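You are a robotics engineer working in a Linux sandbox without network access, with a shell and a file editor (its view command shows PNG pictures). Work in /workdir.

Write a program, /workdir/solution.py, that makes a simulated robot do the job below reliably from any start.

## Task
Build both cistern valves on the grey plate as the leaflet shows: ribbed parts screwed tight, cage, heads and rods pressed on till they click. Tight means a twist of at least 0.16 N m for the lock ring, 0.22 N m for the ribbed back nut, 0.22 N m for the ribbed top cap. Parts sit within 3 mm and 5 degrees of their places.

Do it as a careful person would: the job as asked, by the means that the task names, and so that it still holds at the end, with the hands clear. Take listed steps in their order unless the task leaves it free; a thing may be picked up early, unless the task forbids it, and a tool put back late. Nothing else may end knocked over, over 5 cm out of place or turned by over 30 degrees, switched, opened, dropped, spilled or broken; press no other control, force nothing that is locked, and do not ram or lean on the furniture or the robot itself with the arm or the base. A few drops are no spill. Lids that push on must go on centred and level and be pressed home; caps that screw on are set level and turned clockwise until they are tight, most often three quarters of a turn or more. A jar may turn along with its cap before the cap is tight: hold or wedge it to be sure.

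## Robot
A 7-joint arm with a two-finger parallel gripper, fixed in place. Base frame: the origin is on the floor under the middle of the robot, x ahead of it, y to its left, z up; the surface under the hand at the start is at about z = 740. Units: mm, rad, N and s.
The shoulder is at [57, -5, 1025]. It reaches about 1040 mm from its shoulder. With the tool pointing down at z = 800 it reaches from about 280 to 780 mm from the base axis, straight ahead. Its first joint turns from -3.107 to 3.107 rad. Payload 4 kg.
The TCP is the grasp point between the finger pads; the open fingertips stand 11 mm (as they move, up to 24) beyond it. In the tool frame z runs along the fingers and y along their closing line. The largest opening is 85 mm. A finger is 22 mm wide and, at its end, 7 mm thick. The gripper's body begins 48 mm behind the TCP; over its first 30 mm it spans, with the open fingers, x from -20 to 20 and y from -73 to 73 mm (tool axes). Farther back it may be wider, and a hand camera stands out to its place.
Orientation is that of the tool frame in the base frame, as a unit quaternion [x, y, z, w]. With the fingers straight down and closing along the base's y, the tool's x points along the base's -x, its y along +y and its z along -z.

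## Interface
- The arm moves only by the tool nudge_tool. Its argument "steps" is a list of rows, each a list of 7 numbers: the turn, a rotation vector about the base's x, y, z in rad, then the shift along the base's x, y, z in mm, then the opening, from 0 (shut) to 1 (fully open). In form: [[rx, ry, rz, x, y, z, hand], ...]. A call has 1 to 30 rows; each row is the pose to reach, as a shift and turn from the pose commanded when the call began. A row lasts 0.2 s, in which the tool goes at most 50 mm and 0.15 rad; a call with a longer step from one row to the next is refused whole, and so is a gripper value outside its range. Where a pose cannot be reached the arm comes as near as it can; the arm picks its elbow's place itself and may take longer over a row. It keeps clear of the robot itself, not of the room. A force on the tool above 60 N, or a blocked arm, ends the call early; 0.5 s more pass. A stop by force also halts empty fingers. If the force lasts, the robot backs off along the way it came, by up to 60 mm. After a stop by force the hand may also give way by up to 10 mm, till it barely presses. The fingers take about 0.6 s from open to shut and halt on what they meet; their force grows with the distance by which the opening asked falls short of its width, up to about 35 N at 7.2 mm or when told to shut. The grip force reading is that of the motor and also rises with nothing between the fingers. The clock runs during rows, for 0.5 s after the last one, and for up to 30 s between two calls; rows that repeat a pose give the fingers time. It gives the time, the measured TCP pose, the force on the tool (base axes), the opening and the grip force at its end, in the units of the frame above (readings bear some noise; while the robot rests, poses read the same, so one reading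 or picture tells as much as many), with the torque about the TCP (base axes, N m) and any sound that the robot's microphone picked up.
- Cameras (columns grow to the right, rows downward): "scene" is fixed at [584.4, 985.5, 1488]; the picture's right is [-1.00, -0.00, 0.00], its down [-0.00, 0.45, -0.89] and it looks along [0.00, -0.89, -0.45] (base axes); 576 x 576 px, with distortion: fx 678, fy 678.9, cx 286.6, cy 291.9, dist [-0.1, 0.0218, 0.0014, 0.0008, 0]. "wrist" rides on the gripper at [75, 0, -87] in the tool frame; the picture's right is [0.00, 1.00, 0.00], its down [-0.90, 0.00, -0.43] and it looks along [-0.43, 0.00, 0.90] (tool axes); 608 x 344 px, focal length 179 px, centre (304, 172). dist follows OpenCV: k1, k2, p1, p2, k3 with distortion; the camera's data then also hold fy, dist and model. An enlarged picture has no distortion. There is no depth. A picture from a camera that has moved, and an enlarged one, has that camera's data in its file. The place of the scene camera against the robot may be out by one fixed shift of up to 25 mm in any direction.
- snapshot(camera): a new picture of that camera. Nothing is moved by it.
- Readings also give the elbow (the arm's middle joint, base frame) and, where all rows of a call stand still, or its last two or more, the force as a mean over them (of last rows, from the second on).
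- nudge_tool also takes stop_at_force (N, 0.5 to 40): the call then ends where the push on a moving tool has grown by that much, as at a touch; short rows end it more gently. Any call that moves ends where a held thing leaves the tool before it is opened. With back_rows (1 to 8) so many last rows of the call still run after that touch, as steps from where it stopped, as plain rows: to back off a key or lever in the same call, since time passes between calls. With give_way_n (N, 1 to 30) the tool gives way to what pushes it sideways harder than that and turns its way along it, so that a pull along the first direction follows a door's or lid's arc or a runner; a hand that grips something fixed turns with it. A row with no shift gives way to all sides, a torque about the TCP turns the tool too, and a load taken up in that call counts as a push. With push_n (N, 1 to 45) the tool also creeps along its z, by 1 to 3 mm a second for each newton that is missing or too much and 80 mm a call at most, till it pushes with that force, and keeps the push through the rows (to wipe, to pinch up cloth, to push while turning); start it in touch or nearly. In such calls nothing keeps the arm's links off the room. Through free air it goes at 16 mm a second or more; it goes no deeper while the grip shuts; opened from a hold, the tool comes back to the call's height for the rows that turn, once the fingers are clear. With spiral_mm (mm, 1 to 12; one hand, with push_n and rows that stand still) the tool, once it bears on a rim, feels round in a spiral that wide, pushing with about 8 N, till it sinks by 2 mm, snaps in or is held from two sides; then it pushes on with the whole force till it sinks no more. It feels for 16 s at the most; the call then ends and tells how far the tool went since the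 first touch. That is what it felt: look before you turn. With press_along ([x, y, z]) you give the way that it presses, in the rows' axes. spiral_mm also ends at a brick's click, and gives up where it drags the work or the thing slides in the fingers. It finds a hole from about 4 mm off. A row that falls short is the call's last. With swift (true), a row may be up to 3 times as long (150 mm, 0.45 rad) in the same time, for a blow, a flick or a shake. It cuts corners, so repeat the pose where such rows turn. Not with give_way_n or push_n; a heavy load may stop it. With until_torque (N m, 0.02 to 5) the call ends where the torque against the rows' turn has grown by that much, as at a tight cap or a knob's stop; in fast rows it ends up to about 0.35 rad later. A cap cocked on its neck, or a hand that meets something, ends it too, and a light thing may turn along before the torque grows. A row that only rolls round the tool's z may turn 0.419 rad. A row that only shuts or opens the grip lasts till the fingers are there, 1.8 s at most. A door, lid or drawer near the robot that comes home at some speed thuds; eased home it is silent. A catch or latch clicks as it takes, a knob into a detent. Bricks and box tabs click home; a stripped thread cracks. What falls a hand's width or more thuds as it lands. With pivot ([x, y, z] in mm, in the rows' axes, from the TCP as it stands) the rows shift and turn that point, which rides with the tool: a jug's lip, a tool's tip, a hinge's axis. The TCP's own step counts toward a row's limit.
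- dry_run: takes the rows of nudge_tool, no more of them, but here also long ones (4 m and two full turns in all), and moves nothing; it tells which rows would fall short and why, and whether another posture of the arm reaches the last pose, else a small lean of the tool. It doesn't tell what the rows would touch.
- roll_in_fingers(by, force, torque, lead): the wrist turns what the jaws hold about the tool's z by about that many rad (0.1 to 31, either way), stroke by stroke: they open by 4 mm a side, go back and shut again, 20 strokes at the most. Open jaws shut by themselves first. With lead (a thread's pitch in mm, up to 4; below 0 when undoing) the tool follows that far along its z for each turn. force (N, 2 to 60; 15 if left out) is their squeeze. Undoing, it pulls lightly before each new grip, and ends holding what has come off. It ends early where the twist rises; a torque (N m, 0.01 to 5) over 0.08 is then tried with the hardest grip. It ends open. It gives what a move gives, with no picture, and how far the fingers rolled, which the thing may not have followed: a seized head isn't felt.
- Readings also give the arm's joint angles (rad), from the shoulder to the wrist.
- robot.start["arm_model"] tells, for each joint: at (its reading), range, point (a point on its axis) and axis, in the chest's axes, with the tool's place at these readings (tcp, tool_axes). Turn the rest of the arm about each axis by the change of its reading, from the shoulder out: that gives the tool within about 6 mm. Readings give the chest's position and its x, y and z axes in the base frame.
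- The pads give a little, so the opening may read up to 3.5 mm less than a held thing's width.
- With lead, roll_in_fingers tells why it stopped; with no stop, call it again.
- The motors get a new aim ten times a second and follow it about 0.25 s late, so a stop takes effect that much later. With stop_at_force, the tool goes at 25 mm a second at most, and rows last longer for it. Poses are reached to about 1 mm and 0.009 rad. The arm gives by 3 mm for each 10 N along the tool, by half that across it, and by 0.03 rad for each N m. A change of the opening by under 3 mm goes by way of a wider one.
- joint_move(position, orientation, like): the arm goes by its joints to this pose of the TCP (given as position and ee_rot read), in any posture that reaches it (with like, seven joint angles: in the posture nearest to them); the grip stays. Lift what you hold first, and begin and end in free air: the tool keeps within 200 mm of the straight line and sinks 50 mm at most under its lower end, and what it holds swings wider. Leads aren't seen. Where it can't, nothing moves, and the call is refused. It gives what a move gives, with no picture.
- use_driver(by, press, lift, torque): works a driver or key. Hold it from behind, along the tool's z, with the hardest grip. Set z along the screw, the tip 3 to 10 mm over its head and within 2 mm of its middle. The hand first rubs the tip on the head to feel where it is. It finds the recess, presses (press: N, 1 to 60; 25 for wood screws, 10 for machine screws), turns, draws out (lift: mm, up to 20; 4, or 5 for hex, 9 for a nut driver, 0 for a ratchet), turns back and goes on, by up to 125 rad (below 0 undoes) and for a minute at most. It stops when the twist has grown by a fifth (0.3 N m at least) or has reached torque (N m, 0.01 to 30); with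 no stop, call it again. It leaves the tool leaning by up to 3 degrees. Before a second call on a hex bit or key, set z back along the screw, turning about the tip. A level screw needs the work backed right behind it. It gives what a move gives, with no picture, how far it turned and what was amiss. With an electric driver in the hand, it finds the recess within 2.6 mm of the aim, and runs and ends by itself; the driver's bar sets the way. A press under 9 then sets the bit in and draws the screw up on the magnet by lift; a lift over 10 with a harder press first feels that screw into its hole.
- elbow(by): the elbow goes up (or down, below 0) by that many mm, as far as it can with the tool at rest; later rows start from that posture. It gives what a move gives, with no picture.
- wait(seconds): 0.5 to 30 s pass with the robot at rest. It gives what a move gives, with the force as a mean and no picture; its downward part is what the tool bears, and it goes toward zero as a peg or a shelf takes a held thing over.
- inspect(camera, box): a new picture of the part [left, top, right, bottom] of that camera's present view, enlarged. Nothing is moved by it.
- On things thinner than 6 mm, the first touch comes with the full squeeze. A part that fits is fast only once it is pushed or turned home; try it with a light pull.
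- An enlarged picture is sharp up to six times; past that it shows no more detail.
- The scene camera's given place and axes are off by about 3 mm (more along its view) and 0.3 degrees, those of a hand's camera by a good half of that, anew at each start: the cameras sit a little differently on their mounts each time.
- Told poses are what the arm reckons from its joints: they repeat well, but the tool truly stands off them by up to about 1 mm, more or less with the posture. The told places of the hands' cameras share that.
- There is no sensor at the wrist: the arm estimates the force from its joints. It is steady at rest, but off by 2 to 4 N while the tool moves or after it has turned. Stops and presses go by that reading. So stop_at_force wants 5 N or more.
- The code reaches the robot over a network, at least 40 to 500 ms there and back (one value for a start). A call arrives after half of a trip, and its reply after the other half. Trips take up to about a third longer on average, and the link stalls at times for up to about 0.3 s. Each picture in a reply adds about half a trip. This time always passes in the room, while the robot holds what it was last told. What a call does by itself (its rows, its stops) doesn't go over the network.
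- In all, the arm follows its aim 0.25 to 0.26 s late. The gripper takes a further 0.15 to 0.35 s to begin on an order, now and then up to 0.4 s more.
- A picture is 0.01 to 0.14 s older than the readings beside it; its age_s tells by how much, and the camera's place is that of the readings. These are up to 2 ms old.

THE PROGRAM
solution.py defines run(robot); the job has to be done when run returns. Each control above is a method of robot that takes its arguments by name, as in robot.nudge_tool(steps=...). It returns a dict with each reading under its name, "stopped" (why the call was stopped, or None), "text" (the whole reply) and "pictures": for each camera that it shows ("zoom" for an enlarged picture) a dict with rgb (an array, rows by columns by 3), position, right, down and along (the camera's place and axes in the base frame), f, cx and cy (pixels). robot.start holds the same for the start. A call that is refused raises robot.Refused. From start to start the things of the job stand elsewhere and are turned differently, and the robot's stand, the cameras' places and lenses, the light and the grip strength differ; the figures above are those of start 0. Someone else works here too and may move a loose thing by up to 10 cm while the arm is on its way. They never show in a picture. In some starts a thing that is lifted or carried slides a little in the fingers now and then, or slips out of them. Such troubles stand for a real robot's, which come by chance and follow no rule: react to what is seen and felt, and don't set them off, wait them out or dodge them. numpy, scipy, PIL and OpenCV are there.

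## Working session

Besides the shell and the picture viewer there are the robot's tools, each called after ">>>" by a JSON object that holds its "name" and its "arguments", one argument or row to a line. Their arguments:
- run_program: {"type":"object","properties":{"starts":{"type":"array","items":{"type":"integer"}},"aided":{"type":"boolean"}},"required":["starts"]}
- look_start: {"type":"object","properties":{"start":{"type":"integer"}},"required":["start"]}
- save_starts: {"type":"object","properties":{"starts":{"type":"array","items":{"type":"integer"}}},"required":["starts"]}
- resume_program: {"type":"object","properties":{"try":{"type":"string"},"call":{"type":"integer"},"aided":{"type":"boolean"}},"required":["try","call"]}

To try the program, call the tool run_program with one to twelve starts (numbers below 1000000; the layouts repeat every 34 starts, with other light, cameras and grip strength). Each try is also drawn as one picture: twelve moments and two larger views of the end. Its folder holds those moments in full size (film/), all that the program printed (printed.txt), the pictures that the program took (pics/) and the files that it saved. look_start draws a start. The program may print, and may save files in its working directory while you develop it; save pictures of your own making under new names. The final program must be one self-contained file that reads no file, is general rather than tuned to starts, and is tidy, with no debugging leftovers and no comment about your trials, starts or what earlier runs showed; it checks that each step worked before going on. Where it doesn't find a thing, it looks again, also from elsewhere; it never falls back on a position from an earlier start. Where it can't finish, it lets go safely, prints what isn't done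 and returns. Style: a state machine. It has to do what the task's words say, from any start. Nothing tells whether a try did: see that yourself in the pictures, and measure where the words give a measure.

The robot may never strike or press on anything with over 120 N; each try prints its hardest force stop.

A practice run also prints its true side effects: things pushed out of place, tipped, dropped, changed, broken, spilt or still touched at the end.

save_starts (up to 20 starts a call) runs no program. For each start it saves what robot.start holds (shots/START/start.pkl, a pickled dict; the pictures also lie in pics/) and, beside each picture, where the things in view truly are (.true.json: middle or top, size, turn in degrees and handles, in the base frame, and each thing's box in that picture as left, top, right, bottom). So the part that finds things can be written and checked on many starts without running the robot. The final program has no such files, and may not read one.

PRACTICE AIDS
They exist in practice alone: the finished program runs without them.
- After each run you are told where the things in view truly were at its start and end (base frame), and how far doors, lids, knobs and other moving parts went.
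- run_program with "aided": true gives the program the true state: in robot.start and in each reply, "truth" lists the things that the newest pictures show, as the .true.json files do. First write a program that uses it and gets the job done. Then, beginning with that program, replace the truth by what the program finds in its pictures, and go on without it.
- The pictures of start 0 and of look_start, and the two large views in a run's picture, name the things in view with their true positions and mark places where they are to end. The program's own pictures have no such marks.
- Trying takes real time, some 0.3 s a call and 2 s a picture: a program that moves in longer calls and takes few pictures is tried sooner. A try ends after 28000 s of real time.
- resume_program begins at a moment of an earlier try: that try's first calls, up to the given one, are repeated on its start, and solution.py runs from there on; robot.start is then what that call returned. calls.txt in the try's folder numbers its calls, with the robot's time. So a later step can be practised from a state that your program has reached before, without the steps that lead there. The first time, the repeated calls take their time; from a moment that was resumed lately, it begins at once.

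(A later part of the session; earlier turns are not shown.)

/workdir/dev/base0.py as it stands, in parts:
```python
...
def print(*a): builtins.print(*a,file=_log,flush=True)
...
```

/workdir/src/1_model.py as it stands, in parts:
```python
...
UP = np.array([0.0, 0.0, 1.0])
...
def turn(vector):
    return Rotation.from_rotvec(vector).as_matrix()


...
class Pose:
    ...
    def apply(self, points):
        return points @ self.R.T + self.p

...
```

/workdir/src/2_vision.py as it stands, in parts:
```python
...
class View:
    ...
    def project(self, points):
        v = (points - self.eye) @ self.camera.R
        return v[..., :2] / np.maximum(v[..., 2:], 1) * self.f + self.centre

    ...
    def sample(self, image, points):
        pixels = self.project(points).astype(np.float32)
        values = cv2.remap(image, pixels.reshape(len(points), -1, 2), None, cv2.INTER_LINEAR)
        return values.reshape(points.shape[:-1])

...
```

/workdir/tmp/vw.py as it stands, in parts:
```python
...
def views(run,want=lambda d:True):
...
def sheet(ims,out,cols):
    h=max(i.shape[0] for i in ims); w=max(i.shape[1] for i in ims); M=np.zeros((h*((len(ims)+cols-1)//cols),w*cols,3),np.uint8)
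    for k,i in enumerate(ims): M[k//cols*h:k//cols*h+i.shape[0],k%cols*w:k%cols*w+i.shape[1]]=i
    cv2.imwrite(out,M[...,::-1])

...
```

```bash
cd /workdir; r=$(ls -t runs | head -1); echo $r; tmp/S $r 0 9999 330 | grep -v '^[0-9]* rub ' | sed -e "s/'//g" -e 's/name: inlet head,//' -e 's/box: [^]]*\],//'
```

```text
030_start3
657 wedged ribbed top cap REL 213.00 base 149.00 115.00 TRUE d [-2. -5.2 -0.1] foot 147 yaw 2 tilt 9
662 twist 0.51
663 eased ribbed top cap REL 214.00 base 149.00 118.00 TRUE d [1. -0.2 -1.1] foot 152 yaw 3 tilt 2
674 rubbed ribbed top cap REL 213.00 base -94.00 117.00 TRUE d [1.3 -0.2 1. ] foot 152 yaw 119 tilt 1
674 HEAD { centre: [526.0, -251.0, 882.0], size: [37.0, 37.0, 49.0], yaw: -94.0, tilt: 1, foot_top_z: [857.0, 906.0], n: 674} [526.0, -251.0, 900.0] [527.32 -251.21 740. ]
684 wedged ribbed top cap REL 212.00 base -101.00 115.00 TRUE d [-0.7 -7.2 0. ] foot 146 yaw 111 tilt 11
689 twist 0.85
690 eased ribbed top cap REL 211.00 base -101.00 118.00 TRUE d [1.3 -1.2 -1. ] foot 153 yaw 110 tilt 2
701 rubbed ribbed top cap REL 211.00 base 44.00 117.00 TRUE d [1.3 -0.2 0.9] foot 152 yaw -105 tilt 1
701 HEAD { centre: [526.0, -251.0, 882.0], size: [37.0, 37.0, 49.0], yaw: 44.0, tilt: 1, foot_top_z: [857.0, 906.0], n: 701} [526.0, -251.0, 900.0] [527.32 -251.21 740. ]
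711 wedged ribbed top cap REL 210.00 base 42.00 113.00 TRUE d [-0.7 -6.2 -0.1] foot 148 yaw -108 tilt 10
716 twist 0.82
717 eased ribbed top cap REL 210.00 base 44.00 117.00 TRUE d [1.3 -1.2 -0.1] foot 152 yaw -106 tilt 2
728 rubbed ribbed top cap REL 210.00 base 167.00 117.00 TRUE d [1.3 -0.2 1.1] foot 152 yaw 17 tilt 0
728 HEAD { centre: [527.0, -251.0, 882.0], size: [37.0, 37.0, 49.0], yaw: 167.0, tilt: 0, foot_top_z: [857.0, 906.0], n: 728} [526.0, -251.0, 900.0] [527.32 -251.21 740. ]
738 wedged ribbed top cap REL 208.00 base 150.00 115.00 TRUE d [-2.7 -5.2 0.1] foot 147 yaw -2 tilt 10
743 twist 0.63
744 eased ribbed top cap REL 209.00 base 149.00 117.00 TRUE d [2.3 -1.2 0.1] foot 151 yaw -2 tilt 3
755 rubbed ribbed top cap REL 209.00 base 63.00 116.00 TRUE d [0.3 0.8 -0.6] foot 151 yaw -88 tilt 2
755 HEAD { centre: [527.0, -252.0, 882.0], size: [37.0, 37.0, 49.0], yaw: 63.0, tilt: 2, foot_top_z: [856.0, 907.0], n: 755} [527.0, -252.0, 901.0] [527.32 -251.21 740. ]
765 wedged ribbed top cap REL 208.00 base 40.00 115.00 TRUE d [-2.7 -5.2 -0.6] foot 149 yaw -112 tilt 9
770 twist 0.62
771 eased ribbed top cap REL 207.00 base 41.00 117.00 TRUE d [1.3 0.8 -0.6] foot 152 yaw -112 tilt 2
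782 rubbed ribbed top cap REL 207.00 base 163.00 117.00 TRUE d [1.3 -0.2 1.2] foot 152 yaw 10 tilt 0
782 HEAD { centre: [527.0, -251.0, 882.0], size: [37.0, 37.0, 49.0], yaw: 163.0, tilt: 0, foot_top_z: [857.0, 906.0], n: 782} [526.0, -251.0, 900.0] [527.32 -251.21 740. ]
789 check ribbed top cap 0.47 [-0.06 0.05 0. ] TRUE d [1. -0.2 0.5] foot 152 yaw 10 tilt 0
789 check ribbed top cap 0.47 [-0.06 0.05 0. ] TRUE d [1. -0.2 0.5] foot 152 yaw 10 tilt 0
789 END real 1498
```

```bash
cd /workdir; cd tmp; python3 - <<'E'
from vw import *
ims=[]
D=views('029_start10',lambda d:d['tag']=='scan' and 790<d['n']<817)
x,y=np.meshgrid(np.arange(-90,90,.25),np.arange(-50,50,.25)); P=Pose(np.array([305,-535,760.]),turn(np.radians(19)*UP)).apply(np.stack([x,y,0*x],-1))
for d in D:
    v=d['view']
    if v.sample(v.open,P[::20,::20]).mean()>.9:
        im=cv2.remap(v.rgb,v.project(P).astype(np.float32),None,cv2.INTER_CUBIC); cv2.rectangle(im,(100,100),(620,300),(255,0,255),1); ims.append(im)
print(len(ims)); sheet([cv2.resize(i,None,fx=.6,fy=.6,interpolation=cv2.INTER_AREA) for i in ims[:4]],'m.png',4)
E
```

```text
4
```

View /workdir/tmp/m.png

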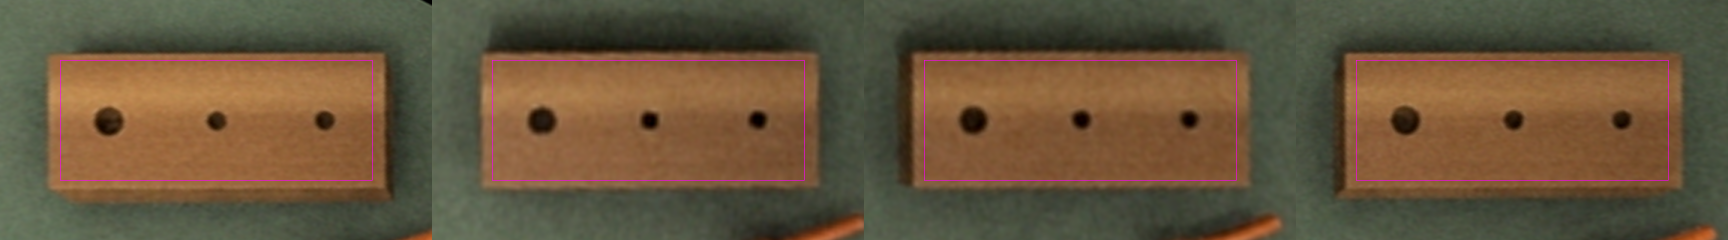

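```bash
cd /workdir && wc -l src/* && cat build.sh
```

```text
  371 src/1_model.py
  427 src/2_vision.py
  178 src/3_arm.py
  232 src/4_bench.py
  606 src/5_job.py
 1814 total
#!/bin/bash
# build.sh            -> final solution.py (log()/#dev lines stripped)
# build.sh dev [extra.py|-] [run call]  -> with shim; optionally with the state saved at that call of that run
cd /workdir
if [ -z "$1" ]; then cat src/[1-9]_*.py | grep -v '#dev$' | grep -v '^ *log(' > solution.py
else cat src/[1-9]_*.py dev/shim.py > solution.py
  if [ -n "$2" ] && [ "$2" != - ]; then cat $2 >> solution.py; fi
  if [ -n "$3" ]; then python3 - $3 $4 >> solution.py <<'PY'
import sys,pickle,gzip,base64,glob
d=glob.glob(f'/workdir/runs/{sys.argv[1]}')[0]; f=open(d+'/states.pkl','rb')
while True:
    st=pickle.load(f)
    if st['n']==int(sys.argv[2]): break
print('STATE=%r'%base64.b64encode(gzip.compress(pickle.dumps((st,pickle.load(gzip.open(d+'/plan.gz')))))).decode())
PY
  fi
fi
python3 -m py_compile solution.py
```

```bash
cd /workdir && cat src/1_model.py
```

```text
"""Builds the flush valve and the fill valve of a cistern set on their plate.

All places come from the wrist camera. Lengths are in mm, angles in rad.
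"""
from collections import Counter
from contextlib import suppress
from dataclasses import dataclass, field
from enum import Enum, auto
from functools import cached_property, lru_cache

import cv2
import numpy as np
from scipy import ndimage
from scipy.spatial.transform import Rotation

TABLE = 740.0
SHOULDER = np.array([60.0, 0.0, 1025.0])
REACH = 930.0
UP = np.array([0.0, 0.0, 1.0])
ACROSS = np.array([0.0, 1.0, 0.0])


# ---------------------------------------------------------------- geometry

def unit(v):
    return v / (np.linalg.norm(v, axis=-1, keepdims=True) + 1e-12)


def turn(vector):
    return Rotation.from_rotvec(vector).as_matrix()


def turn_vector(matrix):
    return Rotation.from_matrix(matrix).as_rotvec()


def wrap(angle):
    return (angle + np.pi) % (2 * np.pi) - np.pi


def heading(azimuth):
    return np.array([np.cos(azimuth), np.sin(azimuth), 0.0])


def attitude(azimuth, lean):
    """The axes of something that leans that way."""
    return turn(azimuth * UP) @ turn(lean * ACROSS)


def azimuth_of(v):
    return np.arctan2(v[1], v[0])


def bearing(point):
    return azimuth_of(point - SHOULDER)


def apart(a, b):
    """Distance as seen from above."""
    return np.hypot(a[0] - b[0], a[1] - b[1])


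def at_height(point, height):
    """The point straight above or below, that high over the table."""
    return np.array([point[0], point[1], TABLE + height])


def cheapest(offers, surcharge):
    """The (cost, item) offer that costs least with its surcharge, which is reckoned only as needed."""
    least, best = np.inf, None
    for cost, item in sorted(offers, key=lambda offer: offer[0]):
        if cost >= least:
            break
        if (total := cost + surcharge(item)) < least:
            least, best = total, item
    return least, best


@dataclass
class Pose:
    p: np.ndarray
    R: np.ndarray = field(default_factory=lambda: np.eye(3))

    def __matmul__(self, other):
        return Pose(self.apply(other.p), self.R @ other.R)

    def apply(self, points):
        return points @ self.R.T + self.p

    def inverse(self):
        return Pose(-self.p @ self.R, self.R.T)

    def shifted(self, by):
        return Pose(self.p + by, self.R)

    def turned(self, vector, about):
        R = turn(vector)
        return Pose(about + R @ (self.p - about), R @ self.R)

    @property
    def lean(self):
        return np.arccos(np.clip(self.R[2, 2], -1, 1))


def bevelled(corners):
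    """The anticlockwise outline with its square outer corners cut off, as on the moulded parts."""
    outline, corners = [], np.array(corners, float)
    for before, corner, after in zip(np.roll(corners, 1, 0), corners, np.roll(corners, -1, 0)):
        sides = np.array([before, after]) - corner
        cut = min(1.0, 0.3 * np.linalg.norm(sides, axis=1).min())
        square = corner[0] > 0 and np.linalg.det(unit(sides)) < -0.9
        outline.extend(corner + cut * unit(sides) if square else [corner])
    return np.array(outline)


class Shape:
    """Turned solids, each a closed outline of (radius, height) corners."""
    CELL = 0.1

    def __init__(self, *outlines, offsets=(0, 0, 0)):
        self.solids = []
        outlines = [bevelled(corners) for corners in outlines]
        for offset, outline in zip(offsets, outlines):
            cols, rows = (outline.max(0) / self.CELL).astype(int)
            cut = np.zeros((rows + 12, cols + 6), np.uint8)
            cv2.fillPoly(cut, [np.round(outline / self.CELL + [0, 5]).astype(np.int32)], 1)
            cut = cv2.erode(cut, np.ones((5, 5), np.uint8)) > 0
            self.solids.append((np.array([offset, 0.0, 0.0]), outline, cut))
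        self.corners = np.vstack(outlines)
        self.radius, self.height = self.corners.max(0)
        self.middle = UP * self.height / 2
        self.extent = np.hypot(self.radius, self.height / 2)

    def hides(self, points, eye):
        """Which of the points the shape hides from the eye, all in its own frame."""
        ways = unit(eye - points)
        near = np.linalg.norm(np.cross(self.middle - points, ways), axis=1) < self.extent
        points, ways = points[near], ways[near]
        first = np.maximum(((self.middle - points) * ways).sum(1, keepdims=True) - self.extent, 0)
        steps = first + np.r_[0.3:4:0.4, 4:2 * self.extent:1.5]
        rays = points[:, None] + ways[:, None] * steps[..., None]
        hidden = np.zeros(len(near), bool)
        for offset, _, cut in self.solids:
            r = np.hypot(rays[..., 0] - offset[0], rays[..., 1]) / self.CELL + 0.5
            z = np.clip(rays[..., 2] / self.CELL + 5.5, 0, cut.shape[0] - 1)
            hidden[near] |= cut[z.astype(int), np.minimum(r, cut.shape[1] - 1).astype(int)].any(1)
        return hidden

    def edges(self, eye, gap):
        """Points and tangents of the rims and flanks that show from the eye."""
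        points, tangents = [], []
        for offset, outline, _ in self.solids:
            far, facing = apart(eye, offset), azimuth_of(eye - offset)
            for (r, z), (r_next, z_next) in zip(outline, np.roll(outline, -1, 0)):
                if r == 0:
                    continue
                a = facing + np.linspace(0, 2 * np.pi, 2 * int(np.pi * r / gap + 4), endpoint=False)
                points.append(offset + np.c_[r * np.cos(a), r * np.sin(a), z + 0 * a])
                tangents.append(np.c_[-np.sin(a), np.cos(a), 0 * a])
                if r_next == r and z_next > z + 2 and far > 1.2 * r:
                    line = np.arange(z + gap / 2, z_next, gap)[:, None] * UP
                    for side in (-1, 1):
                        points.append(offset + line + r * heading(facing + side * np.arccos(r / far)))
                        tangents.append(0 * line + UP)
        points, tangents = np.vstack(points), np.vstack(tangents)
        shown = ~self.hides(points, eye)
        return points[shown], tangents[shown]

    @cached_property
    def facets(self):
        a = np.linspace(0, 2 * np.pi, 17)
        facets = []
        for offset, outline, _ in self.solids:
            r, z = outline[:, :1], outline[:, 1:]
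            rims = offset + np.stack([r * np.cos(a), r * np.sin(a), z + 0 * a], -1)
            above = np.roll(rims, -1, 0)
            corners = [rims[:, :-1], rims[:, 1:], above[:, 1:], above[:, :-1]]
            facets.append(np.stack(corners, 2).reshape(-1, 4, 3))
        return np.vstack(facets)

    @property
    def points(self):
        return self.facets[:, 0]


# ---------------------------------------------------------------- the valve set

def tube(inner, outer, height, base=0):
    return [(inner, base), (outer, base), (outer, height), (inner, height)]


def stepped(inner, lower, step, upper, height):
    return [(inner, 0), (lower, 0), (lower, step), (upper, step), (upper, height), (inner, height)]


def cup(inner, outer, roof, hole, height):
    return [(inner, 0), (outer, 0), (outer, height), (hole, height), (hole, roof), (inner, roof)]


SEAT = Shape([(0, 12), (34, 12), (34, 24), (26, 24), (26, 32), (21, 32), (9, 32), (7, 32), (7, 83), (5, 85), (0, 85)])
STEM = Shape([(0, 12), (20, 12), (20, 20), (9, 20), (9, 111), (9, 135), (6, 135), (6, 111), (0, 111)])
SOCKET_OFFSET = 14.0
VALVE_SPACING = 105.0
PLATE_HALF = (101.0, 55.0)
PLATE_HEIGHT = 12.0
RACK_HEIGHT = 22.0
LEAFLET_HEIGHT = 290.0


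@dataclass(eq=False)
class Part:
    name: str
    colour: str
    shape: Shape
    valve: str
    width: float = 0        # where the fingers hold it
    tips: float = 0         # height of the fingertips over its foot
    entry: float = 0        # height of its foot over the table as it meets its guide
    home: float = 0         # the same once it is in place
    fixing: str = "loose"   # loose, click or screw
    travel: float = 0       # the last stretch, which takes pressing or screwing
    pitch: float = 0        # of its thread
    torque: float = 0       # N m that count as tight
    span: float = 0         # opening at which both fingertips stand on its top
    guide: str = None       # the part that takes it, if that can stand off the valve's axis
    flange: tuple = None    # width and height of a flange, by which it is turned over
    coloured: float = 1     # the share of its skin that has its colour
    reversible: bool = False
    pose: Pose = None
    fitted: bool = False

    @property
    def middle(self):
        return self.pose.apply(self.shape.middle)


def valve_set():
    """The parts in the leaflet's order."""
    seal = Shape(stepped(7.5, 25, 4, 11.8, 14))
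    nut = Shape(stepped(9.5, 20.6, 3.2, 17.5, 16.5))
    pipe = Shape(stepped(12.4, 23.2, 3.5, 15, 135.1))
    strainer = Shape([(0, 0), *[(5.4, band) for band in (0, 6.1, 11.7, 15.7, 21.3, 25.3, 30.9, 37)], (0, 37)])
    inlet = Shape([(0, 0), (14.6, 0), (14.6, 33), (18.6, 33), (18.6, 49.3), (14.4, 49.3), (14.4, 39.3), (0, 39.3)])
    cage = Shape(tube(26.6, 30, 14), [(15.6, 79), (30, 79), (30, 88), (20.2, 88), (20.2, 112.2), (15.6, 112.2)])
    plug = Shape(stepped(0, 13.8, 10.2, 6, 23.3))
    lock = Shape(cup(21.5, 26, 17, 15.6, 19.5))
    cap = Shape(cup(19.2, 24, 13.2, 6.9, 17))
    head = Shape(stepped(0, 20, 14.5, 24.6, 24), *[tube(4, 7.5, 36, 24)] * 2,
                 offsets=(0, SOCKET_OFFSET, -SOCKET_OFFSET))
    rod = stepped(0, 3.4, 42, 7, 56)
    return [
        Part("rubber washer", "black", Shape(tube(10.7, 17, 9)), "fill", 34, 2, 135, 20, reversible=True),
        Part("flush seal", "red", seal, "flush", 24, 5.5, 85, 32, flange=(50, 2)),
        Part("ribbed back nut", "white", nut, "fill", 34, 5, 135, 29, "screw", 11, pitch=2, torque=0.22,
             flange=(41, 1.5)),
        Part("overflow pipe", "white", pipe, "flush", 30, 105, 85, 36, guide="flush seal"),
        Part("blue float", "blue", Shape(tube(9.7, 25, 48.1)), "fill", 50, 30, 135, 45, reversible=True),
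        Part("weight ring", "steel", Shape(tube(15.6, 23, 12)), "flush", 46, 2, 171, 40, reversible=True),
        Part("inlet filter", "yellow", strainer, "fill", 11, 26, 135, 111, coloured=0.7, reversible=True),
        Part("yellow float", "yellow", Shape(tube(15.6, 24.5, 36.1)), "flush", 49, 20, 171, 52, reversible=True),
        Part("inlet head", "white", inlet, "fill", 37, 28, 148, 117, "click", 5.3, span=26),
        Part("valve cage", "white", cage, "flush", 41, 92, 171, 24, "click"),
        Part("lock ring", "blue", lock, "flush", 52, 3, 171, 120, "screw", 9.3, pitch=3, torque=0.16, span=36),
        Part("diaphragm plug", "red", plug, "fill", 12, 13, 166, 155, guide="inlet head", flange=(28, 5)),
        Part("ribbed top cap", "black", cap, "fill", 48, 3, 178, 152, "screw", 7.5, pitch=2.5, torque=0.22,
             span=32, guide="inlet head"),
        Part("rod head", "grey", head, "flush", 49, 8, 171, 157, "click", 5.7, span=30),
        Part("green push rod", "green", Shape(rod), "flush", 14, 38, 193, 181, "click", guide="rod head"),
        Part("orange push rod", "orange", Shape(rod), "flush", 14, 38, 193, 181, "click", guide="rod head"),
    ]


# ---------------------------------------------------------------- the hand

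FULL_OPENING = 85.2
PALM = 48.0
PICTURE = np.array([608, 344])
FOCAL = 179.4
CAMERA = Pose(np.array([75.5, 0.0, -87.5]),
              np.array([[0, -0.903, -0.43], [1, 0, 0], [0, -0.43, 0.903]]))


def tool_axes(azimuth, tilt=0.0):
    """The camera side faces the azimuth; with tilt the fingers lean that way too."""
    x = np.cos(tilt) * heading(azimuth) + np.sin(tilt) * UP
    z = np.sin(tilt) * heading(azimuth) - np.cos(tilt) * UP
    return np.column_stack([x, np.cross(z, x), z])


def tip_reach(opening):
    """How far the fingertips stand beyond the TCP: they swing forward as they shut."""
    return np.sqrt(57.5 ** 2 - (opening / 2 - 5.7) ** 2) - 33


def hand_boxes(opening):
    """The hand as boxes in the tool frame: low corner, high corner."""
    tip, pad = tip_reach(opening), opening / 2
    knuckle = max(pad + 32, 68)
    finger = [((-11, pad, tip - 19), (11, pad + 10, tip)),
              ((-11, pad, tip - 36), (11, pad + 14, tip - 19)),
              ((-19, pad, tip - 55), (19, pad + 34, tip - 36)),
              ((-19, pad, -92), (19, knuckle, tip - 55))]
    other = [((lo[0], -hi[1], lo[2]), (hi[0], -lo[1], hi[2])) for lo, hi in finger]
    body = [((-19, -43, -92), (19, 43, -PALM)),
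            ((-40, -40, -310), (40, 40, -92)),
            ((-57, -22, -120), (-38, 22, -80)),
            ((64, -14, -114), (98, 14, -78)),
            ((38, -47, -162), (82, 47, -134))]
    return np.array(finger + other + body, float)


@lru_cache(64)
def hand_points(opening):
    """Points on the hand's skin, closest together at the fingertips."""
    points = []
    for lo, hi in hand_boxes(opening):
        gap = 5.5 if hi[2] > -12 else 9 if hi[2] > -85 else 14
        axes = [np.linspace(a, b, int(np.ceil((b - a) / gap)) + 1) for a, b in zip(lo, hi)]
        grid = np.stack(np.meshgrid(*axes), -1).reshape(-1, 3)
        points.append(grid[(grid[:, :2] == lo[:2]).any(1) | (grid == hi).any(1)])
    return np.vstack(points)


def hold(width, tips, azimuth, tilt=0.0):
    """The tool's pose for a hold on something upright whose foot is at the origin."""
    R, slant, reach = tool_axes(azimuth, tilt), np.sin(tilt), tip_reach(width)
    depth = 4 + slant ** 2 * np.clip(width / 2 - 7, -0.5, 4)
    pinch = np.array([-np.clip(20 * slant, -6, 6), 0, reach - depth])
    lowest = np.array([-11 * np.sign(tilt), 0, reach])
    return Pose(np.r_[-(R @ pinch)[:2], tips - (R @ lowest)[2]], R)


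@dataclass
class Grasp:
    pose: Pose
    width: float
    opening: float          # with which the fingers come and go
    fitting: bool = True    # whether the part can be fitted from it


# ---------------------------------------------------------------- things in the way

def block(centre, height, radius, half=(0.0, 0.0), yaw=0.0):
    """Something that stands on the table: a rectangle grown by the radius."""
    return [centre[0], centre[1], TABLE + height, radius, half[0], half[1], yaw]


def gaps(blocks, points):
    """How far each point lies beside and above each block."""
    x, y, top, radius, half_x, half_y, yaw = np.array(blocks).T
    dx, dy = points[..., :1] - x, points[..., 1:2] - y
    u = abs(dx * np.cos(yaw) + dy * np.sin(yaw)) - half_x
    v = abs(dy * np.cos(yaw) - dx * np.sin(yaw)) - half_y
    beside = np.hypot(np.maximum(u, 0), np.maximum(v, 0)) + np.minimum(np.maximum(u, v), 0)
    return beside - radius, points[..., 2:] - top


def shape_blocks(shape, pose):
    """Round blocks that hold the shape."""
    if pose.lean < 0.15:
        steps = [(r, z) for r, z in shape.corners
                 if r > 0 and not any(r2 >= r and z2 > z for r2, z2 in shape.corners)]
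        blocks = [block(pose.apply(z * UP), pose.p[2] + z + 0.7 - TABLE, r) for r, z in steps]
        if len(shape.solids) == 3:
            blocks.append(block(pose.p, pose.p[2] + shape.height - TABLE, 7.5,
                                (SOCKET_OFFSET, 0), azimuth_of(pose.R[:, 0])))
        return blocks
    line = pose.apply(np.linspace(0, shape.height, int(shape.height / 12) + 2)[:, None] * UP)
    return [block(p, p[2] - TABLE + shape.radius * np.sin(pose.lean), shape.radius) for p in line]
```

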